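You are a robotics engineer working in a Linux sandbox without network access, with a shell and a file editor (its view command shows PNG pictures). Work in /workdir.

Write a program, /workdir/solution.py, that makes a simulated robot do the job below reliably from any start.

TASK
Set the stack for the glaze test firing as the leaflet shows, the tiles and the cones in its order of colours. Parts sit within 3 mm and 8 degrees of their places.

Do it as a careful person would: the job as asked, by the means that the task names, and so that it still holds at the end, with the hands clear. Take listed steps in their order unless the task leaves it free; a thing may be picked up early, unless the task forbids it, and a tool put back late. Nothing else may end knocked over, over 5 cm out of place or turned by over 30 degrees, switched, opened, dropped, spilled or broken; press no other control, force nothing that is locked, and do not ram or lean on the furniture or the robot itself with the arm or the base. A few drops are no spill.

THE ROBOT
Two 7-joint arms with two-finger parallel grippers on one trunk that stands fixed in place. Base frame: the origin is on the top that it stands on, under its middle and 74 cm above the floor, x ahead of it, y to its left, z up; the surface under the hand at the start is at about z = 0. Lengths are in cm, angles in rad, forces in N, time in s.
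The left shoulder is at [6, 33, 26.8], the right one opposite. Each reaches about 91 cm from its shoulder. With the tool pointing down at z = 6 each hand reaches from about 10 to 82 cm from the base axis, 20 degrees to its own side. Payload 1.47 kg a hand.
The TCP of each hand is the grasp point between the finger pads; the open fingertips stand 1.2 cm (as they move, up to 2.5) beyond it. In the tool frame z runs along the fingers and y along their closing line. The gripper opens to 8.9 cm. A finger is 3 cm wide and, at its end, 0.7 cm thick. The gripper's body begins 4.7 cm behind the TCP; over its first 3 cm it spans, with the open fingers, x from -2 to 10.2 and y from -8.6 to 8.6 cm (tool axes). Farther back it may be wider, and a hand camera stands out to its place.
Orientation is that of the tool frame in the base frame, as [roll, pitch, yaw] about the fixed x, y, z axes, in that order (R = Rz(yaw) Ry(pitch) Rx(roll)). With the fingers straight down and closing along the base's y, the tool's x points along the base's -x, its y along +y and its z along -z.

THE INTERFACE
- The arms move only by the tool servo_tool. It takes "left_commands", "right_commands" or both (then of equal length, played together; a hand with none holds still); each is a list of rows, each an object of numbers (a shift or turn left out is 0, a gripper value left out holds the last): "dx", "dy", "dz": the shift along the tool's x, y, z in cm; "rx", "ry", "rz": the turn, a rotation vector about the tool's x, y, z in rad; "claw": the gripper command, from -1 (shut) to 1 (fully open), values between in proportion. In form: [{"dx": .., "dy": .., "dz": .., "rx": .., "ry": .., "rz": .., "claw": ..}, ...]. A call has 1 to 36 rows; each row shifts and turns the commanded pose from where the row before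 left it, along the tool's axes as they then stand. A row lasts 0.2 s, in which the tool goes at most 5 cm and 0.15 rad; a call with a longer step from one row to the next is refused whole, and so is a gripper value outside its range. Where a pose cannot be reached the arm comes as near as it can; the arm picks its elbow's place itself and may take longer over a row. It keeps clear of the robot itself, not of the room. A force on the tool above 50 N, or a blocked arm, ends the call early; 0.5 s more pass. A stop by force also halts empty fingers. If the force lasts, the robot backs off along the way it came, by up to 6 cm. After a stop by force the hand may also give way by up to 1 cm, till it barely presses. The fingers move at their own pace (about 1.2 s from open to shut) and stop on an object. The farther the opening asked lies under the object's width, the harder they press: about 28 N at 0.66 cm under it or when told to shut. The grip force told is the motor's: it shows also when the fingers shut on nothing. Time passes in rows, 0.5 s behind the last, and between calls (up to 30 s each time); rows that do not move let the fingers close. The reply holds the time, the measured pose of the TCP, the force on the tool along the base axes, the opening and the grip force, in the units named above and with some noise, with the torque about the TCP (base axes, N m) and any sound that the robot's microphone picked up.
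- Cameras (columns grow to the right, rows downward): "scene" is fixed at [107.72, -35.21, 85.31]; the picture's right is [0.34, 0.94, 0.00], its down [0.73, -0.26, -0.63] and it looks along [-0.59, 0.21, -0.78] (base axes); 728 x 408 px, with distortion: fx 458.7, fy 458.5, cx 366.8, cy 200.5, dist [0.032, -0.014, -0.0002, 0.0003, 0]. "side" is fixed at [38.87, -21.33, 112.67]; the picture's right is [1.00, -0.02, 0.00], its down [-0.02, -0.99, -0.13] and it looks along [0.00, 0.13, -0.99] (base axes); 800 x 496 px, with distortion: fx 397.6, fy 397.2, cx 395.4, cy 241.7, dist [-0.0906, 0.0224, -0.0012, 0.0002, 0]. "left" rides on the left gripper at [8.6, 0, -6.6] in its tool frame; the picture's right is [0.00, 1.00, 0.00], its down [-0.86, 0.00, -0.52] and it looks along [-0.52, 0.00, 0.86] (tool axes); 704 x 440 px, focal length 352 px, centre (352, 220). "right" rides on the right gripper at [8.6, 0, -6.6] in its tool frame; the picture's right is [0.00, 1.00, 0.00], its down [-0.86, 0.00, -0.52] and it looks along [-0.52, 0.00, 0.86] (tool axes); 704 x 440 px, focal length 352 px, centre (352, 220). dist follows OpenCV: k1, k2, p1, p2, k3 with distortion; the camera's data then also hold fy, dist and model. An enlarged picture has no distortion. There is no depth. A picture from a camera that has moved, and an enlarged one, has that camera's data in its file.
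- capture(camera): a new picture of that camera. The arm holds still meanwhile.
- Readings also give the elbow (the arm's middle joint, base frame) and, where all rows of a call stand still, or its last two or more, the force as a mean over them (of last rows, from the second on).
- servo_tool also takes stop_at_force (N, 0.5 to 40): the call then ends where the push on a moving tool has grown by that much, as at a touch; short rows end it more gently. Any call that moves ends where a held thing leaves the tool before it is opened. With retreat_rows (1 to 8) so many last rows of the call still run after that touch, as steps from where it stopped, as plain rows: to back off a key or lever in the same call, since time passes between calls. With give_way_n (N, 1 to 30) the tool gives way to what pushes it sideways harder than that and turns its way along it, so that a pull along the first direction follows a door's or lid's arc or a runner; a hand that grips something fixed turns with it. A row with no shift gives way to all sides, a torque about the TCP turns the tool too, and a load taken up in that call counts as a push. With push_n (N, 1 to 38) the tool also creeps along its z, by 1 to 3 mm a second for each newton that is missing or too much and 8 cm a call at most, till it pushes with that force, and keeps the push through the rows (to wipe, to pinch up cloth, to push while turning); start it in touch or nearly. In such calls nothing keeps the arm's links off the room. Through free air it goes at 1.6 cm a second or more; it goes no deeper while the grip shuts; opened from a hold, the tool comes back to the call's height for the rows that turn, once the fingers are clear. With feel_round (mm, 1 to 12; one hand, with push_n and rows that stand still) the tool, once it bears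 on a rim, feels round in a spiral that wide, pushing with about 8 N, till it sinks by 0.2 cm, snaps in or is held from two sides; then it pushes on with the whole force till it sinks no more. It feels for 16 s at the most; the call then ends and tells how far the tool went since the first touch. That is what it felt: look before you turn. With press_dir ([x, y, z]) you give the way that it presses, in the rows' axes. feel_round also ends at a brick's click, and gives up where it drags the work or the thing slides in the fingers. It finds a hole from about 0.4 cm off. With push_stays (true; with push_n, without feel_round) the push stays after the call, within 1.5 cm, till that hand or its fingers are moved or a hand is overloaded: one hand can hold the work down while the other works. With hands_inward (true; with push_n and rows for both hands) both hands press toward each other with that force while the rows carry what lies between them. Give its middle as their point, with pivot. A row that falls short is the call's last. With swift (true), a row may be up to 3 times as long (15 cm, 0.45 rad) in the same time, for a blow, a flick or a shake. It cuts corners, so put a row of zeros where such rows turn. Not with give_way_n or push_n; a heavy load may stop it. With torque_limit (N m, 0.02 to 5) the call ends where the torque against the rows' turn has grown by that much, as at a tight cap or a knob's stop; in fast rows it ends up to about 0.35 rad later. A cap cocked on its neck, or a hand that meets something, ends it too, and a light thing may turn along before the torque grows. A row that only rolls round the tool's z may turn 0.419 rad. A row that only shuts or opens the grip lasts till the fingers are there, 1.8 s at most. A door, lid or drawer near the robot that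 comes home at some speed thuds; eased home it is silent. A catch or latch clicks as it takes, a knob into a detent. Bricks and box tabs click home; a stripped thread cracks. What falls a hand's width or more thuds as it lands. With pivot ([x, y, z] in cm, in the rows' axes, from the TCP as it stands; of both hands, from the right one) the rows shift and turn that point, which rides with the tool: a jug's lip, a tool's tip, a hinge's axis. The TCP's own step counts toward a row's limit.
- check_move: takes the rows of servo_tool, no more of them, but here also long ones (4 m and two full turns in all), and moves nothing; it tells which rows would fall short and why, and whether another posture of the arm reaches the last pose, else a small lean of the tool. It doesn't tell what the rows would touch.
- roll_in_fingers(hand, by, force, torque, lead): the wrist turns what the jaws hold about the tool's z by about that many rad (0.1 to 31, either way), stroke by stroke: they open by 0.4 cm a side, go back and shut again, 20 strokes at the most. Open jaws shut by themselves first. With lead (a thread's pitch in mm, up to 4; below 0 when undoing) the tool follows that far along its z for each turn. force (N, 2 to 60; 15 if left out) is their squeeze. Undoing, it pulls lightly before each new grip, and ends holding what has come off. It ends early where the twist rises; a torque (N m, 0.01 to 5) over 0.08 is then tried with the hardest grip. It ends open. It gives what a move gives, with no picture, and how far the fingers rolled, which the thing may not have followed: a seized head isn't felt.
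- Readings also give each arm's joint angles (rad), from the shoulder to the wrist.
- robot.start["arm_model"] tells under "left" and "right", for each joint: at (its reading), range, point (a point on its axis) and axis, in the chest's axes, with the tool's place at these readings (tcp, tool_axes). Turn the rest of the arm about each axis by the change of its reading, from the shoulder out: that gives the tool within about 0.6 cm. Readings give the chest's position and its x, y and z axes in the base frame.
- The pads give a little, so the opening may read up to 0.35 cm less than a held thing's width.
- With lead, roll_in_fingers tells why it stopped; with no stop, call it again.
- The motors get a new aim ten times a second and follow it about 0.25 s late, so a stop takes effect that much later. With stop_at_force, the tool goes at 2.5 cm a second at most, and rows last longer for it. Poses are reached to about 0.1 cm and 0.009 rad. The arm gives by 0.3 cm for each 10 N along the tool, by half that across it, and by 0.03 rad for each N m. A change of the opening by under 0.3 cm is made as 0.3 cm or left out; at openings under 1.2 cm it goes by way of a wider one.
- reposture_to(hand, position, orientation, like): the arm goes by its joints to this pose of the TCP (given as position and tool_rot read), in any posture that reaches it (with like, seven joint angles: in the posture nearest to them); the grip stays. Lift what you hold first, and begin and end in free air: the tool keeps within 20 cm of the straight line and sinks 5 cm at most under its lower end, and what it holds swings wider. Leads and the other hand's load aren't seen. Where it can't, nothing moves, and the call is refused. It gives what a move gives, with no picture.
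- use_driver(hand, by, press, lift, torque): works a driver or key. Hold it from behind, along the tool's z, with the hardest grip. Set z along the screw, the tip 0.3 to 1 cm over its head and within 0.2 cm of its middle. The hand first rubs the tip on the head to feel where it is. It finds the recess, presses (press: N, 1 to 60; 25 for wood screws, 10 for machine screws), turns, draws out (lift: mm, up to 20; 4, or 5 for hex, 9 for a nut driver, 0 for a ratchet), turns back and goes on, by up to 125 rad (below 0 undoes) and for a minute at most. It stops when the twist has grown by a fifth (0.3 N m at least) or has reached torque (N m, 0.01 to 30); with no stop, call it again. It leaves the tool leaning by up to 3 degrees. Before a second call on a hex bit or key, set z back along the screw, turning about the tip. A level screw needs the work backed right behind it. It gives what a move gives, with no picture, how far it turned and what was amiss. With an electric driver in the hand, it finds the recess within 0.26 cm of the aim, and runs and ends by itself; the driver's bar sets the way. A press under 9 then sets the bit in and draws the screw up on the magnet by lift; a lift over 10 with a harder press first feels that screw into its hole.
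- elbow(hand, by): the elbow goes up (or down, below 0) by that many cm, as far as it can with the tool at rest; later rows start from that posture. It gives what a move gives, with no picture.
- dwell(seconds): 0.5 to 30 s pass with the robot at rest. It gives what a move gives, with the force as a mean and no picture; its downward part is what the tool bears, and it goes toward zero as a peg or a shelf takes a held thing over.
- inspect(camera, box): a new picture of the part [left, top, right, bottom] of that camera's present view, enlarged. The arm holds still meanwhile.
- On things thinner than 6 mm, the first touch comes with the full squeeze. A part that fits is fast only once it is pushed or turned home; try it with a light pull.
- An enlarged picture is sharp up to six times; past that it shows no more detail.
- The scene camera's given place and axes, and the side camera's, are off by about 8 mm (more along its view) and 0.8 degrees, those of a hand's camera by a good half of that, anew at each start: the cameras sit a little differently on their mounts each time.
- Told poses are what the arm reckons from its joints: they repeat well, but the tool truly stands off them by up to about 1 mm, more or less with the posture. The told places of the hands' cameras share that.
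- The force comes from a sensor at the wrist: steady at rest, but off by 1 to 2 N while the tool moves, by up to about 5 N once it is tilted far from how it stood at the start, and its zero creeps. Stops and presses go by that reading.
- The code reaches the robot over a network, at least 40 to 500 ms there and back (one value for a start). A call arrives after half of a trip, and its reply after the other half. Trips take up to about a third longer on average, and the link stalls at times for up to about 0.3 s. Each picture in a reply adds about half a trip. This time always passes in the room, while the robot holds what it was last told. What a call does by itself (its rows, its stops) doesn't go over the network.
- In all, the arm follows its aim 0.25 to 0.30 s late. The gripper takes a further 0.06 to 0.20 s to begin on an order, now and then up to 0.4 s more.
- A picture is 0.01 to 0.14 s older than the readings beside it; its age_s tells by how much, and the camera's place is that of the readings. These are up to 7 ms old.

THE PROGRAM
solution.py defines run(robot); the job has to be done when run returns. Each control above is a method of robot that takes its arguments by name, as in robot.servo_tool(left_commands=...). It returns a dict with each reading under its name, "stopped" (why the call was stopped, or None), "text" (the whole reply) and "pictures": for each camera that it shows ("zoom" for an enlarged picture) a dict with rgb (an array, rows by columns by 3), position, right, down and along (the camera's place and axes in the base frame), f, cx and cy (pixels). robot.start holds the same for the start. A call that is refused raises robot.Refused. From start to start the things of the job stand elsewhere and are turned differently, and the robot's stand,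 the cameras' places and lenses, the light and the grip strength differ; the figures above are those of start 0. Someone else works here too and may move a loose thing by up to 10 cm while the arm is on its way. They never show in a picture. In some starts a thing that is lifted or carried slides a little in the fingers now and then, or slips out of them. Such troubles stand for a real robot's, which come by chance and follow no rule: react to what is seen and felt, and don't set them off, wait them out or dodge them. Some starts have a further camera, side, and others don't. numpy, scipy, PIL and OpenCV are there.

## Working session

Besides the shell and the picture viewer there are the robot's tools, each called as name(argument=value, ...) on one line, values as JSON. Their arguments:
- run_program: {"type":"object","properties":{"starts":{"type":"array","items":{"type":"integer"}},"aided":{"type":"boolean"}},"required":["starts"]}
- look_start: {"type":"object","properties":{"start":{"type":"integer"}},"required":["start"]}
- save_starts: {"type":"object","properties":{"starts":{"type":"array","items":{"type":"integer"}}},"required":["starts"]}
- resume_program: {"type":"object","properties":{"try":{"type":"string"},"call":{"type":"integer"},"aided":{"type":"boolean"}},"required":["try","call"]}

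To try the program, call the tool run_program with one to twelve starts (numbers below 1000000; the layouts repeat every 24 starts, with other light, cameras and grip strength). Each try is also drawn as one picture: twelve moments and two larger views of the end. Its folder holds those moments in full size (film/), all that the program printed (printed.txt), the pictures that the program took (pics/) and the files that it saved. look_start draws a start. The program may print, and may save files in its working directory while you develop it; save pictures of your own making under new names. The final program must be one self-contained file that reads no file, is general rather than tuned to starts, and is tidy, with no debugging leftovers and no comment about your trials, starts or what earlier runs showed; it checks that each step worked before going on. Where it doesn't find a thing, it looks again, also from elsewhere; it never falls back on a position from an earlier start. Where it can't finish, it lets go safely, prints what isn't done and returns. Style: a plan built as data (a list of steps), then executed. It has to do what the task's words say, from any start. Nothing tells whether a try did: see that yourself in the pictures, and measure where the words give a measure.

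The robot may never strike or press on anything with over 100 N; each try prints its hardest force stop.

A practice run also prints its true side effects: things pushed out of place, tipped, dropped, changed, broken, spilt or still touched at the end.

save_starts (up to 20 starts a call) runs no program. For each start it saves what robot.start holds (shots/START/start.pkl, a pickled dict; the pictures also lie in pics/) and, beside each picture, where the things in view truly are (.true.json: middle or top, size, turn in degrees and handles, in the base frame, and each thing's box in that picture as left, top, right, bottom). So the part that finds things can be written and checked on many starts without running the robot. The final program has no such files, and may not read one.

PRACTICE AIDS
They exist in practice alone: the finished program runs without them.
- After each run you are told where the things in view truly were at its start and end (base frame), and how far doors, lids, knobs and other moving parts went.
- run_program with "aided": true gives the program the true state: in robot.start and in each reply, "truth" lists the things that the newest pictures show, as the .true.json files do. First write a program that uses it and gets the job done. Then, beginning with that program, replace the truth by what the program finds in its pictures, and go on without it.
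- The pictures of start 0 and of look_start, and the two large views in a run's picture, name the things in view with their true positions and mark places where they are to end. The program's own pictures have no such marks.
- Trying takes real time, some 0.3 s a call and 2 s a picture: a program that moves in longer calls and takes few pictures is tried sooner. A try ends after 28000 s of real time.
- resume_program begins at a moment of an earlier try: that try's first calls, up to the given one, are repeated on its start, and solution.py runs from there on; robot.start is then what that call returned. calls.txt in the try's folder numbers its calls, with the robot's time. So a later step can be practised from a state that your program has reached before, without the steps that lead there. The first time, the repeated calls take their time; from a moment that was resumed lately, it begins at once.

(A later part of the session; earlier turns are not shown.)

```bash
cd /workdir && wc -l src/*.py && cat src/50_space.py && cat build.py
```

```text
    34 src/00_head.py
   119 src/10_geometry.py
   172 src/20_arm.py
   149 src/30_parts.py
   159 src/40_view.py
   264 src/45_fit.py
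   202 src/50_space.py
   173 src/55_grips.py
   116 src/60_rig.py
    58 src/65_table.py
   359 src/70_bench.py
   204 src/75_planner.py
   374 src/80_handler.py
   244 src/99_run.py
  2627 total
# ------------------------------------------------------------------------ room to move in

TRAVEL_ROOM = 2.0       # kept around the hand and its load on free moves
TIGHT_ROOM = 0.15       # kept around the fingers beside a part
ARM_ROOM = 1.2          # kept around the arm's links on top of either
LOW_ELBOW = 1.2         # past this lean of the upper arm the robot raises its elbow by itself
BENT_WRIST = 0.3        # the robot finds no way to a wrist that is straighter than this
COLUMN_ROOM = 3.0       # the robot keeps the body of a hand this far from its arm's column
FAR = 5.0               # more room than this does not matter

# The camera mast between the arms, and the space behind the robot's table.
MAST = [Solid(corners) for corners in (
    cylinder(5.1, 0, 4.2, corners=12), cylinder(3.8, 4, 7.2, corners=12),
    box((-11, 7.7), (-3, 3), (6.8, 9.7)),
    np.vstack([ring(2.3, 9, x=-1, corners=8), ring(2.3, 70, x=-15.6, corners=8)]),
    box((-24, 8), (-10, 10), (62, 100)))]
BEHIND = Solid(box((-100, -28), (-100, 100), (-1, 32)))


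def wall_solids(wall):
    """The wall and the shelf on it, from the pose of the table's back edge (x into the wall)."""
    return [Solid(box(xs, (-200, 200), zs)).moved(wall)
            for xs, zs in (((1, 100), (-10, 200)), ((-21, 100), (71, 200)))]


def nearest(solids, points, reach):
    """Each point's distance from the solids, up to that reach."""
    distance = np.full(len(points), float(reach))
    order = np.argsort(points[:, 2])
    x, y, z = points[order].T
    for solid in solids:
        low, high = solid.low - reach, solid.high + reach
        a, b = np.searchsorted(z, (low[2], high[2]))
        near = order[a:b][(x[a:b] > low[0]) & (x[a:b] < high[0])
                          & (y[a:b] > low[1]) & (y[a:b] < high[1])]
        if len(near):
            distance[near] = np.minimum(distance[near], solid.distance(points[near]))
    return distance


class Space:
    """The room that an arm has among solids, above a floor and beside the other arm's spheres.

    load is what the hand holds, as a thing in the tool's axes.
    """

    def __init__(self, arm, solids, spheres, width, load=None, floor=0.0):
        self.arm, self.solids, self.spheres, self.floor, self.load = arm, solids, spheres, floor, load
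        self.points, self.extra = hand_skin(round(width, 1))
        self.body, self.fingers = (self.points[(self.extra > 0.3) == body] for body in (True, False))
        self.bulk = HAND_SOLIDS[:3]
        if load:
            more = apply(load.pose, load.kind.skin)
            self.points, self.extra = np.vstack([self.points, more]), np.r_[self.extra, 0 * more[:, 0]]
            self.bulk = self.bulk + load.solids
        self.peaks = np.vstack([s.corners[::len(s.corners) // 9 + 1] for s in solids])

    def hand_room(self, tools):
        points = apply(tools, self.points)
        room = nearest(self.solids + self.arm.column, points.reshape(-1, 3), TRAVEL_ROOM + 1)
        room = np.minimum(room.reshape(points.shape[:2]), points[..., 2] - self.floor) - self.extra
        pose, peak = np.nonzero(length(self.peaks - tools[:, None, :3, 3]) < 25)
        local = np.einsum("nji,nj->ni", tools[pose, :3, :3], self.peaks[peak] - tools[pose, :3, 3])
        column = self.arm.column[0].distance(apply(tools, self.body)) - COLUMN_ROOM
        shield = self.arm.shield.distance(apply(tools, self.fingers)) - 4 * self.extra[:len(self.fingers)]
        room = np.hstack([room, column, shield]).min(1)
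        np.minimum.at(room, pose, nearest(self.bulk, local, TRAVEL_ROOM + 1))
        return room

    def arm_room(self, q):
        centres, tools = self.arm.spheres(q)
        links, radii = self.arm.links, self.arm.radii
        outer = centres[:, links < 7]
        room = nearest(self.solids, outer.reshape(-1, 3), FAR + 7).reshape(outer.shape[:2])
        room = np.minimum(room, outer[..., 2] - self.floor * (links[links < 7] > 4))
        room = (room - radii[links < 7]).min(1)
        column = self.arm.column[0].distance(centres[:, (links > 4) & (links < 7)])
        room = np.minimum(room, column.min(1) - 5)
        if self.load:
            corners = apply(tools @ self.load.pose, self.load.kind.corners[:8])
            centres = np.concatenate([centres, corners], 1)
            links, radii = np.r_[links, [7] * 8], np.r_[radii, [1] * 8]
        for these, (those, sizes) in (
                (links > 0, self.spheres),
                (links > 5, (centres[:, links < 4], radii[links < 4] - 1)),
                (links > 6, (centres[:, links == 4], radii[links == 4] - 1))):
            apart = length(centres[:, these, None] - those[..., None, :, :])
            room = np.minimum(room, (apart - radii[these, None] - sizes).min((1, 2)))
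        return room - ARM_ROOM

    def room(self, q):
        room = self.arm_room(q)
        free = room > -2
        if free.any():
            room[free] = np.minimum(room[free], self.hand_room(self.arm.tool(q[free])))
        return room

    def lean(self, tools):
        """How far a shelf in the hand leans; any other load may lean as it likes."""
        if not self.load or self.load.kind is not TOP_SHELF:
            return np.zeros(len(tools))
        return np.arccos((tools @ self.load.pose)[:, 2, 2].clip(-1, 1))

    def passable(self, starts, ends):
        """Which of these straight moves of the joints are clear and keep to the arm's rules."""
        first, last = self.arm.tool(starts)[:, :3, 3], self.arm.tool(ends)[:, :3, 3]
        rooms = np.c_[self.room(starts), self.room(ends)] - 0.3
        sweep = np.abs(ends - starts) @ (40, 40, 30, 30, 15, 15, 8)
        good = (starts[:, 5] * ends[:, 5] > 0) | (self.load is None)
        for parts in 2 ** np.arange(1, 8):
            index = np.repeat(np.flatnonzero(good & (sweep / parts > 1.5)), parts // 2)
            if not len(index):
                break
            share = np.resize(np.arange(1, parts, 2) / parts, len(index))[:, None]
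            q = starts[index] + share * (ends - starts)[index]
            tools, a, b = self.arm.tool(q), first[index], last[index]
            tcp = tools[:, :3, 3]
            along = np.sum((tcp - a) * (b - a), axis=1) / (length(b - a) ** 2 + 1e-6)
            fine = ((length(tcp - a - along.clip(0, 1)[:, None] * (b - a)) < 16)
                    & (tcp[:, 2] > np.minimum(a[:, 2], b[:, 2]) - 3.5) & (self.lean(tools) < 0.2))
            good[index[~fine]] = False
            needed = (rooms[index] + 0.05 * sweep[index, None] * np.c_[share, 1 - share]).min(1)
            index, q, needed = (a[good[index]] for a in (index, q, needed))
            if len(index):
                good[index[self.room(q) < needed.clip(max=TRAVEL_ROOM)]] = False
        return good

    def raised(self, q, height):
        tools = self.arm.tool(q)
        for share in (0.25, 0.5, 0.75, 1):
            q = self.arm.follow(q, at(z=height * share) @ tools, 1)
        return q

    def waypoints(self, start, goal, spread, random):
        """Free postures scattered round the way between two postures."""
        ends = np.array([start, goal])
        high = [self.raised(ends, height) for height in (6, 12, 22)]
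        share = random.uniform(0, 1, (90, 1)).round(1)
        q = high[1][0] + share * (high[1][1] - high[1][0]) + random.normal(0, spread, (90, 7))
        for _ in range(4 if self.load and self.load.kind is TOP_SHELF else 0):
            loads = self.arm.tool(q) @ self.load.pose
            level = frame(spin(2, np.arctan2(loads[:, 1, 0], loads[:, 0, 0])), loads[:, :3, 3])
            q = self.arm.follow(q, level @ inverse(self.load.pose), 2)
        q = np.vstack([*high, q])
        q = q[(self.arm.room_in_joints(q) > 0.12) & (self.lean(self.arm.tool(q)) < 0.05)
              & (np.abs(q[:, 1]) < max(LOW_ELBOW, *np.abs(ends[:, 1]))) & (np.abs(q[:, 5]) > BENT_WRIST)]
        return q[self.room(q) > TRAVEL_ROOM + 0.4] if len(q) else q

    def route(self, start, goal, random, direct=True):
        """Postures that lead from start to goal by clear moves, or None."""
        if direct and self.passable(start[None], goal[None])[0]:
            return [goal]
        if self.load and start[5] * goal[5] < 0:
            return None
        trees = [[(0.0, [start])], [(0.0, [goal])]]
        tried = {(0, 0)}
        for spread in (0.15, 0.3, 0.45, 0.6, 0.8, 0.5, 1.0, 0.7, 1.2):
            samples = self.waypoints(start, goal, spread, random)
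            for tree in trees if len(samples) else ():
                costs, tips = np.array([c for c, _ in tree]), np.array([p[-1] for _, p in tree])
                prices = travel_time(samples[:, None], tips)
                parents = (prices + 0.2 * costs).argmin(1)
                for n in np.flatnonzero(self.passable(tips[parents], samples)):
                    cost, path = tree[parents[n]]
                    tree.append((cost + prices[n, parents[n]], path + [samples[n]]))
            (out, a), (back, b) = ((np.array([c for c, _ in t]), np.array([p[-1] for _, p in t]))
                                   for t in trees)
            joins = travel_time(a[:, None], b)
            ranking = np.argsort(joins * 2 + out[:, None] + back, axis=None)
            pairs = (divmod(int(n), len(b)) for n in ranking)
            pairs = list(itertools.islice((pair for pair in pairs if pair not in tried), 80))
            tried.update(pairs)
            i, j = np.reshape(pairs, (-1, 2)).T.astype(int)
            joined = self.passable(a[i], b[j]) if pairs else np.zeros(0, bool)
            if joined.any():
                best = np.where(joined, joins[i, j] + out[i] + back[j], np.inf).argmin()
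                return self.shortened(trees[0][i[best]][1] + trees[1][j[best]][1][::-1], direct)
        return None

    def shortened(self, path, direct):
        """The path without its start and without the postures that can be left out."""
        path, kept, here = np.array(path), [], 0
        while here < len(path) - 1:
            clear = self.passable(np.tile(path[here], (len(path) - here - 1, 1)), path[here + 1:])
            clear[-1] &= direct or here > 0
            here += 1 + max(np.flatnonzero(clear), default=0)
            kept.append(path[here])
        return kept


def easy(arm, q):
    """Which postures the robot readily takes and leaves."""
    return (arm.room_in_joints(q) > 0.25) & (np.abs(q[:, 1]) < LOW_ELBOW) & (q[:, 5] > BENT_WRIST)


def travel_time(a, b):
    """About how many seconds a move between postures takes; the wrist is slow to bend over."""
    change = np.abs(a - b)
    return (1.2 * change.any(-1) + 0.8 * change.max(-1) + 0.5 * change @ (1, 1, 0.8, 0.8, 0.5, 0.5, 0.1)
            + 5 * (a[..., 5] * b[..., 5] < 0))


import glob,sys
s=''.join(open(f).read() for f in sorted(glob.glob('/workdir/src/*.py')))
if 'final' in sys.argv: s=''.join(l for l in s.splitlines(True) if not l.rstrip().endswith('#D'))
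else: s+=open('/workdir/dev.py').read()
open('/workdir/solution.py','w').write(s); compile(s,'solution.py','exec'); print(len(s.splitlines()),'lines')
```

```bash
cd /workdir && cat src/20_arm.py && cat src/60_rig.py
```

```text
# --------------------------------------------------------------------------- the robot

FULL_OPENING = 8.9
# Spheres that cover the right arm, as (link, from, to, radius, count) in the axes of each
# link. The left arm is its mirror image.
ARM_SPHERES = [
    (2, (0, 7, 0), (0, 7, 11), 6.0, 3), (2, (0, 0, 12), (0, 0, 22), 5.3, 3),
    (3, (2.5, 1, 26), (5.25, 2, 29.3), 5.9, 2),
    (4, (0, -6, 0), (-7.75, -6, 7.5), 5.7, 3), (4, (-7.75, 0, 8), (-7.75, 0, 21), 5.0, 4),
    (5, (0, -4, -10), (0, -6, 0), 4.7, 3),
    (6, (0, 1, 0), (0, 1, 0), 5.0, 1), (6, (-7.6, 0, -2), (-7.6, 0, 8), 4.7, 3),
    (7, (0, 0, -12.5), (0, 0, -7), 5.5, 2), (7, (-6, 0, -10.5), (-9.2, 0, -8.3), 2.4, 2),
    (7, (0, -4.5, -4.5), (0, 4.5, -4.5), 3.2, 2), (7, (0, -1.5, 0), (0, 1.5, 0), 3.0, 2),
]
HAND_CAMERA = frame(spin(1, -0.543) @ spin(2, np.pi / 2), (8.6, 0, -6.6))


def fingertip_reach(width):
    """How far the fingertips stand beyond the TCP at an opening."""
    return np.sqrt(5.5 ** 2 - (width / 2 - 0.9) ** 2) - 3.0


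@functools.cache
def finger_solids(width):
    """Pad, finger and knuckle on either side, in tool axes."""
    tip, inner = fingertip_reach(width), width / 2
    elbow_y, elbow_z = inner + 5.25 - 0.1 * width, -3.4 - 0.4 * width
    shapes = [
        np.vstack([box((-1.6, 1.6), (inner, inner + 0.7), (tip,)),
                   box((-1.6, 1.6), (inner, inner + 1.3), (tip - 1.0, tip - 4.1))]),
        box((-1.6, 1.6), (inner + 0.5, inner + 2.0), (tip - 3.8, -4.8)),
        np.vstack([box((-0.7, 0.7), (inner + 1.5,), (tip - 4.0,)),
                   box((-0.7, 0.7), (elbow_y,), (elbow_z + 0.3, elbow_z - 0.5)),
                   box((-0.7, 0.7), (4.5,), (-5.0, elbow_z - 2.0))]),
    ]
    return [Solid(shape * (1, side, 1)) for shape in shapes for side in (1, -1)]


HAND_SOLIDS = [Solid(corners) for corners in (
    np.vstack([slab(4.8, 9.8, (-4.8,)), slab(5.8, 10.4, (-9,)), slab(7.5, 8.8, (-15.6,))]),
    box((-5.8, -3.0), (-1.8, 1.8), (-8.2, -12.0)),
    np.vstack([box((7.5, 10.9), (-1.3, 1.3), (-6.6, -10.0)), box((3.0,), (-0.5, 0.5), (-12.8,))]),
    box((-1, 1), (-5.6, 5.6), (-15.6, -17.6)),
)]


def skin(solids, spacing):
    """Points about that far apart along all lines between the corners of the solids."""
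    points = []
    for solid in solids:
        lines = [np.linspace(a, b, int(length(b - a) / spacing) + 2)
                 for a, b in itertools.combinations(solid.corners, 2)]
        inner = np.vstack(lines)
        inner = inner[solid.distance(inner) > -0.05]
        inner = np.vstack([solid.corners, inner])
        first = np.unique(np.floor(inner / spacing), axis=0, return_index=True)[1]
        points.append(inner[np.union1d(first, np.arange(len(solid.corners)))])
    return np.vstack(points)


@functools.cache
def hand_skin(width):
    """Points that cover the gripper, and the room that each should have beyond a finger's."""
    fingers = finger_solids(width)
    parts = skin(fingers[:2], 1.0), skin(fingers[2:], 1.5), skin(HAND_SOLIDS, 2.4)
    return np.vstack(parts), np.repeat([0, 0.2, 0.4], [len(part) for part in parts])


class Arm:
    """Kinematics of one arm. Its joints turn about z, y, z, y, z, y, z when it is upright."""

    def __init__(self, start, hand):
        model = start["arm_model"][hand]
        chest = np.array(start["chest axes"]).T
        points = np.array(model["point"]) @ chest.T + start["chest position"]
        axes = np.array(model["axis"]) @ chest.T
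        tool = frame(chest @ np.array(model["tool_axes"]).T,
                     chest @ model["tcp"] + start["chest position"])
        for joint in range(6, -1, -1):
            back = Rotation.from_rotvec(-model["at"][joint] * axes[joint]).as_matrix()
            undo = frame(back, points[joint] - back @ points[joint])
            points[joint:], axes[joint:] = apply(undo, points[joint:]), axes[joint:] @ back.T
            tool = undo @ tool
        self.sign = np.sign(axes.sum(1))
        self.limits = np.sort(np.array(model["range"]) * self.sign[:, None], axis=1)
        self.shoulder = points[1]
        foot = dict(x=self.shoulder[0], y=self.shoulder[1], corners=12)
        self.column = [Solid(cylinder(5.4, 0, 32.5, **foot)), Solid(cylinder(6.6, 0, 1.5, **foot)),
                       Solid(box((-10, 0), (-3, 3), (0, 5)) + self.shoulder * (1, 1, 0))]
        # The robot keeps the fingers out of this oval round the arm's foot.
        self.shield = Solid(np.vstack([cylinder(6.55, 0, 15, corners=16) + self.shoulder * (1, 1, 0) + (x, 0, 0)
                                       for x in (1.6, -5)]))
        self.upper, self.fore, self.wrist = (
            (b - a) * (1, 0, 1) for a, b in
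            ((points[1], points[3]), (points[3], points[5]), (points[5], tool[:3, 3])))
        self.tool_axes = tool[:3, :3].round()
        self.links = np.concatenate([[s[0]] * s[4] for s in ARM_SPHERES])
        self.centres = np.vstack([np.linspace(s[1], s[2], s[4]) for s in ARM_SPHERES])
        self.centres[:, 1] *= 1 if hand == "right" else -1
        self.radii = np.concatenate([[s[3]] * s[4] for s in ARM_SPHERES])

    def chain(self, q):
        """For postures (n, 7): the axes and origin of each link, and the tool's pose."""
        turns = [spin(2, q[:, 0])]
        for joint in range(1, 7):
            turns.append(turns[-1] @ spin(1 if joint % 2 else 2, q[:, joint]))
        shoulder = np.broadcast_to(self.shoulder, (len(q), 3))
        elbow = shoulder + turns[2] @ self.upper
        wrist = elbow + turns[3] @ self.fore
        tcp = wrist + turns[5] @ self.wrist
        origins = np.stack([shoulder, shoulder, shoulder, elbow, wrist, wrist, tcp], 1)
        return np.stack(turns, 1), origins, frame(turns[6] @ self.tool_axes, tcp)

    def tool(self, q):
        return self.chain(np.atleast_2d(q))[2].reshape(np.shape(q)[:-1] + (4, 4))

    def spheres(self, q):
        """The centres of the covering spheres (n, m, 3), and the tool's pose."""
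        turns, origins, tool = self.chain(q)
        link = self.links - 1
        return origins[:, link] + np.einsum("nmij,mj->nmi", turns[:, link], self.centres), tool

    def room_in_joints(self, q):
        return np.minimum(q - self.limits[:, 0], self.limits[:, 1] - q).min(-1)

    def postures(self, poses, samples=48):
        """Postures that reach the poses, for many angles of the last joint: (pose index, q)."""
        last = np.tile(np.linspace(*self.limits[6] * 0.97, samples), len(poses))
        index = np.repeat(np.arange(len(poses)), samples)
        sixth = poses[index, :3, :3] @ self.tool_axes.T @ spin(2, -last)
        reach = poses[index, :3, 3] - sixth @ self.wrist - self.shoulder
        upper, fore = length(self.upper), length(self.fore)
        bend = (length(reach) ** 2 - upper ** 2 - fore ** 2) / (2 * upper * fore)
        index, last, sixth, reach, bend = (
            a[np.abs(bend) < 1] for a in (index, last, sixth, reach, bend))
        elbow = (np.arccos(bend) + np.arctan2(self.upper[0], self.upper[2])
                 - np.arctan2(self.fore[0], self.fore[2]))
        span = self.upper + spin(1, elbow) @ self.fore
        lean = np.arctan2(span[:, 0], span[:, 2])
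        line = (spin(2, np.arctan2(reach[:, 1], reach[:, 0]))
                @ spin(1, np.arccos(reach[:, 2] / length(reach))))
        # The elbow swivels about that line until the forearm is square to the sixth axis.
        x, y, z = np.einsum("nji,nj->in", line, sixth[:, :, 1])
        ratio = -z / (np.tan(elbow - lean) * np.hypot(x, y) + 1e-12)
        found = []
        for side, flip in itertools.product((1, -1), repeat=2):
            swivel = np.arctan2(y, x) + side * np.arccos(ratio.clip(-1, 1))
            third = line @ spin(2, swivel) @ spin(1, -lean)
            rest = np.swapaxes(third @ spin(1, elbow), 1, 2) @ sixth
            q = np.c_[np.arctan2(flip * third[:, 1, 2], flip * third[:, 0, 2]),
                      flip * np.arccos(third[:, 2, 2].clip(-1, 1)),
                      np.arctan2(flip * third[:, 2, 1], -flip * third[:, 2, 0]), elbow,
                      np.arctan2(-rest[:, 0, 1], rest[:, 1, 1]),
                      np.arctan2(-rest[:, 2, 0], rest[:, 2, 2]), last]
            good = (np.abs(ratio) < 1) & (self.room_in_joints(q) > 0.06)
            found.append((index[good], q[good]))
        return tuple(np.concatenate(column) for column in zip(*found))

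    def follow(self, q, poses, rounds=3):
        """The postures after small steps to the poses with the least joint motion."""
        for _ in range(rounds):
            turns, origins, tool = self.chain(q)
            axes = np.stack([turns[:, j, :, 1 if j % 2 else 2] for j in range(7)], 1)
            jacobian = np.concatenate([np.cross(axes, tool[:, None, :3, 3] - origins), 20 * axes], 2)
            turn = np.cross(tool[:, :3, :3], poses[:, :3, :3], axis=1).sum(2) / 2
            error = np.concatenate([poses[:, :3, 3] - tool[:, :3, 3], 20 * turn], 1)
            normal = np.swapaxes(jacobian, 1, 2) @ jacobian + 0.3 * np.eye(6)
            step = (jacobian @ np.linalg.solve(normal, error[..., None]))[..., 0]
            q = q + step.clip(-0.4, 0.4)
        return q


# ----------------------------------------------------------------------- driving the arms

class Rig:
    """The arms and cameras, with their latest readings and what each hand holds."""

    def __init__(self, robot):
        self.robot, self.readings, self.tools = robot, {}, {}
        self.read(robot.start)
        self.mounts = {hand: [] for hand in HANDS}      # the camera in the tool's axes, per picture
        self.arms = {hand: Arm(robot.start, hand) for hand in HANDS}
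        self.cameras = {name: Camera() for name in ("scene", *HANDS)}
        self.aims = {hand: self.tool(hand) for hand in HANDS}
        self.loads = dict.fromkeys(HANDS)       # things with their poses in the tool's axes

    def call(self, control, **arguments):
        try:
            reply = getattr(self.robot, control)(**arguments)
        except self.robot.Refused as refusal:
            raise Trouble(f"the robot refused: {refusal}") from refusal
        self.read(reply)
        return reply

    def read(self, reply):
        self.readings.update(reply)
        for hand in HANDS if "left_position" in reply else ():
            turn = Rotation.from_euler("xyz", reply[f"{hand}_tool_rot"]).as_matrix()
            self.tools[hand] = frame(turn, reply[f"{hand}_position"])

    def tool(self, hand):
        return self.tools[hand]

    def posture(self, hand):
        return self.readings[f"{hand}_joint angles"] * self.arms[hand].sign

    def width(self, hand):
        return float(np.clip(self.readings[f"{hand}_width"], 0, FULL_OPENING))

    def carried(self, hands=HANDS):
        """What these hands hold, in the base frame."""
        return [Thing(self.loads[hand].kind, self.tool(hand) @ self.loads[hand].pose)
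                for hand in hands if self.loads[hand]]

    def screens(self, hand=None, posture=None, loaded=True):
        """The robot as it stands, or with one arm in another posture."""
        solids, centres, radii = MAST + solids_of(self.carried() if loaded else []), [], []
        for name, arm in self.arms.items():
            q = posture if name == hand else self.posture(name)
            tool = arm.tool(q) if name == hand else self.tool(name)
            gripper = finger_solids(round(self.width(name), 1)) + HAND_SOLIDS[:2]
            solids += arm.column + [solid.moved(tool) for solid in gripper]
            centres.append(arm.spheres(q[None])[0][0, arm.links < 7])
            radii.append(arm.radii[arm.links < 7])
        return Screens(solids, np.vstack(centres), np.concatenate(radii))

    def view(self, name, picture=None):
        """A camera's view. A hand's picture also tells just where the tool stood for it."""
        picture = picture or self.call("capture", camera=name)["pictures"][name]
        view = View(picture, self.cameras[name], self.screens(), self.screens(loaded=False))
        if name in HANDS:
            self.mounts[name].append(inverse(self.tools[name]) @ view.told)
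            mount = np.median(self.mounts[name], 0)
            mount = frame(Rotation.from_matrix(mount[:3, :3]).as_matrix(), mount[:3, 3])
            self.tools[name] = view.told @ inverse(mount)
        return view

    def enlarged(self, view, point):
        """A new view from where that one has just been taken, enlarged round a point."""
        name = next(name for name, camera in self.cameras.items() if camera is view.camera)
        size = np.array(view.rgb.shape[1::-1]) // 4
        corner = (view.project(point)[0].ravel() - size / 2).clip(0, 3 * size).astype(int)
        reply = self.call("inspect", camera=name, box=np.r_[corner, corner + size].tolist())
        return self.view(name, reply["pictures"]["zoom"])

    def jaws(self, hand, width):
        """Opens or shuts the jaws to a width; with 0 they grip."""
        self.call("servo_tool", **{f"{hand}_commands": [{"claw": 2 * width / FULL_OPENING - 1}]})

    def on_aim(self, hand):
        distance, angle = gap(self.aims[hand], self.tool(hand))
        return distance < 0.15 and angle < 0.014

    def glide(self, hand, poses, pace, guard=None):
        """Moves the tool through the poses, pace cm a row. Returns why it stopped, or None.

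        The rows go on from the last aim, unless the tool stands well off it.
        """
        rows, here = [], self.aims[hand] if self.on_aim(hand) else self.tool(hand)
        for pose in poses:
            distance, angle = gap(here, pose)
            count = max(1, int(np.ceil(max(distance / pace, angle / min(0.12, 0.06 * pace)))))
            path = [between(here, pose, n / count) for n in range(count + 1)]
            for a, b in itertools.pairwise(path):
                step = inverse(a) @ b
                values = (*step[:3, 3], *rotation_vector(step[:3, :3]))
                rows.append(dict(zip(("dx", "dy", "dz", "rx", "ry", "rz"), map(float, values))))
            here = pose
        options, self.aims[hand] = {"stop_at_force": guard} if guard else {}, here
        for n in range(0, len(rows), 36):
            stopped = self.call("servo_tool", **{f"{hand}_commands": rows[n:n + 36]}, **options)["stopped"]
            if stopped:
                return stopped
        return None

    def slew(self, hand, posture):
        """Leads the tool along the way of a swing, for when the robot refuses that."""
        return self.glide(hand, self.arms[hand].tool(np.linspace(self.posture(hand), posture, 12)[1:]), 2.5)

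    def swing(self, hand, posture):
        """Moves the arm by its joints. Returns why it stopped, or None."""
        arm = self.arms[hand]
        tool = self.aims[hand] = arm.tool(posture)
        return self.call("reposture_to", hand=hand, position=tool[:3, 3].tolist(),
                         orientation=Rotation.from_matrix(tool[:3, :3]).as_euler("xyz").tolist(),
                         like=(posture * arm.sign).tolist())["stopped"]
```

```bash
cd /workdir && cat src/70_bench.py
```

```text
# ------------------------------------------------------------------- what is on the table

LEAFLET_HEIGHT, PART_HEIGHT = 27.0, 7.0
LOOSE_KINDS = [TOP_SHELF, SETTER, PLAQUE, CUP, *TILES.values(), PROP, EXTENSION, *CONES.values()]
MOUNT_SPREAD = (0.45, 0.45, 0.45, 0.008, 0.008, 0.008)
ARM_SPREAD = (0.07, 0.07, 0.07, 0.002, 0.002, 0.002)


class Bench:
    """What is known of the table and its things, and the arms' moves among them."""

    def __init__(self, rig):
        self.rig, self.table, self.things = rig, None, []
        self.floor = LEAFLET_HEIGHT         # the hands stay above all that is not found yet
        self.shunned = []                   # hands and tool poses with which there was trouble
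        self.random = np.random.default_rng(0)
        self.first_views = {name: rig.view(name, rig.robot.start["pictures"][name])
                            for name in rig.cameras}
        self.views = list(self.first_views.values())

    def of_kind(self, kind):
        return [thing for thing in self.things if thing.kind is kind]

    def others(self, *things):
        return [thing for thing in self.things if thing not in things]

    def riders(self, thing):
        """All that has been set on a thing, and on that in turn."""
        direct = [other for other in self.things if other.place and other.place.base is thing]
        return direct + [rider for other in direct for rider in self.riders(other)]

    def shift(self, thing, change):
        """Notes a change in the pose of a thing and of all that stands on it."""
        for moved in (thing, *self.riders(thing)):
            moved.pose = change @ moved.pose

    def space(self, hand, width, load, things, alone=False):
        """An arm's space among these things; if it is alone, the other arm will make way."""
        other = self.rig.arms[other_hand(hand)]
        solids = [*MAST, BEHIND, *other.column, *solids_of(things)]
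        solids += wall_solids(self.table.edge) if self.table else []
        spheres = other.spheres(self.rig.posture(other_hand(hand))[None])[0][0], other.radii + 1.5
        if alone:
            spheres = other.shoulder[None], np.array([16.0])
        return Space(self.rig.arms[hand], solids, spheres, width, load, self.floor)

    def space_now(self, hand):
        things = self.things + self.rig.carried([other_hand(hand)])
        return self.space(hand, self.rig.width(hand), self.rig.loads[hand], things)

    def travel(self, hand, route):
        """Takes an arm to the last posture of a route, by other clear moves where these are not."""
        direct = True
        for attempt in range(5):
            space, path = self.space_now(hand), np.array([self.rig.posture(hand), *route])
            if attempt or not space.passable(path[:-1], path[1:]).all():
                route = space.route(path[0], path[-1], self.random, direct)
            if route is None:
                raise Trouble(f"no clear way for the {hand} arm")
            for n, posture in enumerate(route):
                if n and not space.passable(self.rig.posture(hand)[None], posture[None])[0]:
                    break
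                try:
                    stopped = (self.rig.swing if attempt < 3 else self.rig.slew)(hand, posture)
                except Trouble:
                    direct = False
                    break
                if stopped:
                    raise Trouble(f"the {hand} arm was stopped: {stopped}")
            else:
                return
        raise Trouble(f"the {hand} arm does not get there")

    def make_way(self, hand, points):
        """Moves an arm well clear of the points, unless it is so already."""
        arm, draw, count = self.rig.arms[hand], self.random.uniform, 500
        now, space, points = self.rig.posture(hand), self.space_now(hand), cKDTree(points)

        def apart(q):
            return points.query(arm.spheres(q)[0][:, arm.links > 2])[0].min(1)

        if apart(now[None]) > 20:
            return
        places = arm.shoulder + np.c_[draw(-30, 70, count), draw(-40, 40, count), draw(-5, 40, count)]
        tools = frame(pointing(draw(-np.pi, np.pi, count), draw(0, 0.8, count)), places)
        q = arm.postures(tools[space.hand_room(tools) > TRAVEL_ROOM + 0.5], 10)[1]
        q = q[easy(arm, q)]
        q = q[(space.arm_room(q) > 3) & (apart(q) > apart(now[None]) + 2)]
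        merit = apart(q).clip(max=26) - 1.5 * travel_time(q, now)
        for posture in q[np.argsort(-merit)][:18:3]:
            route = space.route(now, posture, self.random)
            if route:
                note("  make way", hand, apart(now[None]).round(), apart(posture[None]).round())  #D
                self.travel(hand, route)
                return

    def clear_for(self, hand, path):
        """Has the other arm make way for an arm that will pass through these postures."""
        arm = self.rig.arms[hand]
        centres, tools = arm.spheres(np.vstack([np.linspace(a, b, 8) for a, b in itertools.pairwise(path)]))
        points = [centres[:, arm.links > 2].reshape(-1, 3)]
        if self.rig.loads[hand]:
            load = self.rig.loads[hand]
            points.append(apply(tools @ load.pose, load.kind.corners[:8]).reshape(-1, 3))
        self.make_way(other_hand(hand), np.vstack(points))

    def go(self, leg):
        """Takes a hand along a leg, to the outer end of its station."""
        self.clear_for(leg.hand, [self.rig.posture(leg.hand), *leg.route, leg.station.posture,
                                  leg.station.empty_posture])
        self.travel(leg.hand, leg.route)

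    def viewpoints(self, hand, points, needs, distances, yaw, wider):
        """Postures for a look at the points, with how much of their needs each would meet.

        wider (0 to 1) also lets in nearer, farther and flatter looks.
        """
        arm, space, draw = self.rig.arms[hand], self.space_now(hand), self.random.uniform
        count = 70
        yaws = draw(-np.pi, np.pi, count) if yaw is None else yaw + draw(-0.4, 0.4, count)
        eyes = frame(pointing(yaws, draw(-0.6, 0.3 + 0.7 * wider, count), draw(-0.3, 0.3, count))) @ HAND_CAMERA
        aims = points[self.random.choice(len(points), count, p=needs / needs.sum())]
        middle = np.average(points, 0, needs)
        aims = middle + (aims - middle) * draw(0, 1, (count, 1)) * (np.ptp(points) > 0)
        far = draw(distances[0] - 4 * wider, distances[1] + 12 * wider, (count, 1))
        eyes[:, :3, 3] = aims - far * (eyes[:, :3, :3] @ (0, -0.15, 1))
        tools = eyes @ inverse(HAND_CAMERA)
        tools = tools[space.hand_room(tools) > TRAVEL_ROOM + 0.5]
        index, q = arm.postures(tools, 16)
        index, q = index[easy(arm, q)], q[easy(arm, q)]
        good = space.arm_room(q) > 3 if len(q) else []
        index, q = index[good], q[good]
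        times = travel_time(q, self.rig.posture(hand))
        things = Screens(solids_of(self.things))
        for n in np.unique(index):
            best = np.where(index == n, times, np.inf).argmin()
            view = copy.copy(self.first_views[hand])
            view.told, view.screens = tools[n] @ HAND_CAMERA, self.rig.screens(hand, q[best])
            met = shown(view, points, things) @ needs
            if met:
                yield met / (1 + 0.04 * times[best]), hand, q[best]

    def look_over(self, points, needs, distances, hands=HANDS, yaw=None):
        """Goes to where a hand camera shows the points best; returns its view, or None."""
        options = []
        for wider in (0, 0.5, 1, 1):
            options += [option for hand in hands if not self.rig.loads[hand] and len(options) < 8
                        for option in self.viewpoints(hand, points, needs, distances, yaw, wider)]
        for _, hand, posture in sorted(options, key=lambda option: -option[0])[:8]:
            route = self.space_now(hand).route(self.rig.posture(hand), posture, self.random)
            if route:
                try:
                    self.travel(hand, route)
                    return self.rig.view(hand)
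                except Trouble as trouble:
                    print(f"Choosing another viewpoint: {trouble}.")
        return None

    def look_at(self, things, distances, hands=HANDS, yaw=None):
        points = np.vstack([apply(thing.pose, thing.kind.corners) + (0, 0, 0.3) for thing in things])
        points = points[::len(points) // 200 + 1]
        return self.look_over(points, np.ones(len(points)), distances, hands, yaw)

    def measure_table(self):
        """Balances the cameras and measures the table from all views so far."""
        for camera in self.rig.cameras.values():
            camera.balance([view for view in self.views if view.camera is camera])
        views = [view for view in self.views if view.camera.table is not None]
        self.table = measure_table(views) or self.table
        return self.table

    def hand_views(self):
        return [view for view in self.views if view.camera is not self.rig.cameras["scene"]
                and view.camera.table is not None]

    def find_wall(self):
        """Finds the wall in the first pictures; if need be the wrists turn to look around."""
        for hand in HANDS:
            tool = self.rig.tool(hand)
            if tool[2, 3] < self.floor + 5:
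                self.rig.glide(hand, [at(z=self.floor + 5 - tool[2, 3]) @ tool], 3)
        turns = {hand: -1.5 * np.sign(self.rig.posture(hand)[6]) for hand in HANDS}
        for hand in HANDS * 3:
            if self.measure_table():
                return
            self.rig.swing(hand, self.rig.posture(hand) + np.eye(7)[6] * turns[hand])
            self.views.append(self.rig.view(hand))
        raise Trouble("the table's back edge is not seen")

    def cover(self, views, times, distances, most, area=None):
        """Adds views until an area, or all of the table within reach, is seen so many times."""
        left = np.inf
        for _ in range(most):
            points = (self.table.area(3) if area is None else area).reshape(-1, 3) + (0, 0, 2)
            reach = np.min([length(points - arm.shoulder) for arm in self.rig.arms.values()], 0)
            weights = (reach < 105) / (1 + (length(points - (40, 0, 0)) / 60) ** 6)
            things = Screens(solids_of(self.of_kind(LEAFLET)))
            count = sum((shown(view, points, things) for view in views), np.zeros(len(points)))
            needs = weights * (count < times) * 0.4 ** count / weights.sum()
            note("cover", len(views), round(needs.sum(), 3))  #D
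            if needs.sum() < 0.04 or 0.2 > needs.sum() > left - 0.015:
                break
            left = needs.sum()
            view = self.look_over(points, needs, distances)
            if view:
                views.append(view)
                self.views.append(view)
            if not self.things:
                self.measure_table()
        return views

    def add(self, kind):
        """Finds as many things of a kind as are still missing. Returns whether all are there."""
        missing = kind.count - len(self.of_kind(kind))
        stand, turns = kind.stands, None
        if kind is LEAFLET:
            stand, turns = at(yaw=yaw_of(self.table.edge) - np.pi / 2), [-0.14, 0, 0.14]
        if missing:
            area = self.table.area(0.5 if kind.radius < 10 else 1.5)
            found = find(kind, [stand], self.hand_views(), self.things, area, missing, turns)
            note("add", kind.name, [(*t.pose[:3, 3].round(2), round(np.degrees(yaw_of(t.pose)), 1), round(t.score, 2)) for t in found])  #D
            self.things += found
        return len(self.of_kind(kind)) == kind.count

    def add_all(self, kinds):
        """Finds the things, with further views from elsewhere for as long as some are missing."""
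        for _ in range(4):
            missing = [kind.name for kind in kinds if not self.add(kind)]
            if not missing:
                return
            self.cover([], 1, (30, 45), 6)
        raise Trouble(f"not found: {', '.join(missing)}")

    def sought(self, thing, views, reach):
        """The thing as the views show it within reach of where it was, standing or lying; or None."""
        area = self.table.area(0.5, thing.middle, reach)
        bases = [base for base in self.things if base.kind in (BOTTOM_SHELF, TOP_SHELF, RACK)
                 and length((base.middle - thing.middle)[:2]) < reach + base.kind.radius]
        matches = find(thing.kind, [at(*-thing.middle[:2]) @ thing.pose] * bool(thing.place)
                       + resting_poses(thing.kind), views, self.things, area, 3)
        for base in bases:
            stands = at(z=base.pose[2, 3] + base.kind.height) @ np.array(resting_poses(thing.kind))
            matches += [match for match in find(thing.kind, stands, views, self.things, area)
                        if base.solids[0].distance(np.array([(*match.middle[:2], base.middle[2])])) < 0]
        results = []
        for match in matches:
            leaning = Thing(thing.kind, match.pose)
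            free = freedom((1, 1, 1, 0.3, 0.3, 0.3), frame(position=thing.kind.middle))
            share = fit([leaning], views, self.things, {leaning: free}, (0.8, 0.6, 0.4, 0.3, 0.15, 0.15))[leaning].share
            results += [(share - 0.12, leaning), (settle(match, views, self.things).share, match)]
        note("  sought", [(*t.middle.round(1), t.pose[2, 2].round(1), round(s, 2)) for s, t in results])  #D
        share, found = max(results, key=lambda result: result[0], default=(0, None))
        return found if share > 0.45 else None

    def relocate(self, thing):
        """Looks for a thing that is not where it was, first round that place and then farther."""
        moved = [thing, *self.riders(thing)]
        self.things, self.floor, views = self.others(*moved), PART_HEIGHT, []
        try:
            for reach in (13, 13, 30, np.inf):
                self.cover(views, 3 + len(views) * (reach < 20), (26, 38), 4, self.table.area(2, thing.middle, reach))
                found = views and self.sought(thing, views, reach)
                if found:
                    break
            else:
                raise Trouble(f"the {thing.kind.name} is not found again")
        finally:
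            self.things, self.floor = self.things + moved, 0.0
        pose = aligned(thing.kind, found.pose, thing.pose)
        note("relocated", thing.kind.name, (pose - thing.pose)[:3, 3].round(1), pose[2, 2].round(1), off(found))  #D
        if not np.allclose(pose[2], thing.pose[2], atol=0.3):
            thing.place = None
        self.shift(thing, pose @ inverse(thing.pose))

    def calibrate(self):
        """Learns how each hand camera sits on its mount, from all round the marked shelf."""
        shelf, close = self.of_kind(BOTTOM_SHELF)[0], []
        for hand in HANDS:
            self.make_way(other_hand(hand), shelf.middle + grid(12, 1) + (0, 0, 35))
            for yaw in np.arange(4) * np.pi / 2:
                view = self.look_at([shelf], (22, 32), [hand], yaw)
                close += [view] if view else []
        self.views += close
        views = self.hand_views()
        freedoms = {self.rig.cameras[hand]: freedom(MOUNT_SPREAD) for hand in HANDS}
        freedoms[shelf] = on_table(shelf, 3, 0.3)
        fit([shelf], views, self.things, freedoms, (1.5, 1.2, 0.8, 0.5))
        freedoms.update({view: freedom(ARM_SPREAD) for view in views})
        support = fit([shelf], views, self.things, freedoms, (0.4, 0.3, 0.15, 0.15))[shelf]
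        note("calibrated", len(close), support, [(c.pose[:3, 3].round(2), rotation_vector(c.pose[:3, :3]).round(4)) for c in self.rig.cameras.values()], shelf.pose[:2, 3], np.degrees(yaw_of(shelf.pose)))  #D
        if support.share < 0.4:
            raise Trouble("the marked shelf is not seen clearly")

    def add_furniture(self):
        """Adds what the parts sit on, and the empty stand for the cones."""
        tiles = [self.of_kind(kind)[0].pose for kind in TILES.values()]
        rack = Thing(RACK, at(*np.median(tiles, 0)[:2, 3], yaw=yaw_of(tiles[0])))
        settle(rack, self.hand_views(), self.things)
        rest = Thing(SHELF_REST, self.of_kind(TOP_SHELF)[0].pose @ inverse(TOP_SHELF.stands))
        self.things += [rack, rest]
        self.add(CONE_STAND)

    def read_order(self, kinds, places):
        """The order of colours in which the leaflet draws some parts at these places."""
        leaflet = self.of_kind(LEAFLET)[0]
        sheet = leaflet.pose @ SHEET_AXES
        points, views = apply(sheet, np.c_[places, (0, 0, 0)]), self.hand_views()
        for _ in range(6):
            order = drawn_order(kinds, points, sheet, views)
            if order:
                return order
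            view = self.look_over(points - 0.4 * sheet[:3, 2], np.ones(3), (24, 42),
                                  yaw=yaw_of(leaflet.pose) + np.pi / 2)
            views = [self.rig.enlarged(view, points[1])] if view else []
        raise Trouble("the leaflet is not legible")

    def survey(self):
        """Finds the wall, the leaflet and all parts, and calibrates the hand cameras."""
        self.find_wall()
        self.cover(self.hand_views(), 2, (42, 60), 9)
        self.add_all([LEAFLET, BOTTOM_SHELF])
        self.floor = PART_HEIGHT
        self.calibrate()
        settle(self.of_kind(LEAFLET)[0], self.hand_views(), self.things)
        self.add_all(LOOSE_KINDS)
        self.add_furniture()
        self.floor = 0.0


def drawn_order(kinds, points, sheet, views):
    """The order of the kinds whose colours best match the points on a sheet, if it is plain."""
    hues = {colour: np.mean(COLOURS[colour][1], 0)[:2] for colour in kinds}
    mean = np.mean(list(hues.values()), 0)
    around = grid(0.08, 1) @ sheet[:3, :3].T
    scores = dict.fromkeys(itertools.permutations(kinds), 0.0)
    for view in views:
        rays = points - view.eye[:3, 3]
        sharpness = (rays @ sheet[:3, 2] / length(rays) ** 2).min() * view.focal[0]
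        if sharpness > 6 and view.sees((points[:, None] + 8 * around).reshape(-1, 3)).all():
            rgb = pick(view.rgb, view.project(points[:, None] + around)[0]).mean(1)
            seen = tones(rgb / view.camera.table * 100)[:, :2]
            seen -= seen.mean(0)
            for order in scores:
                wanted = np.array([hues[colour] - mean for colour in order])
                scores[order] = max(scores[order], np.sum(seen * wanted)
                                    / (np.linalg.norm(wanted) * (np.linalg.norm(seen) + 0.02)))
    note("order", {"".join(c[0] for c in o): round(s, 2) for o, s in scores.items()})  #D
    second, best = sorted(scores, key=scores.get)[-2:]
    plain = scores[best] > max(0.8, scores[second] + 0.1)
    return [kinds[colour] for colour in best] if plain else None


def shown(view, points, things):
    """Which points a view shows from near and steeply enough."""
    eye = view.eye[:3, 3]
    far = length(points - eye)
    return view.sees(points, things) & (far < 75) & (eye[2] > 2 + 0.55 * far)
```

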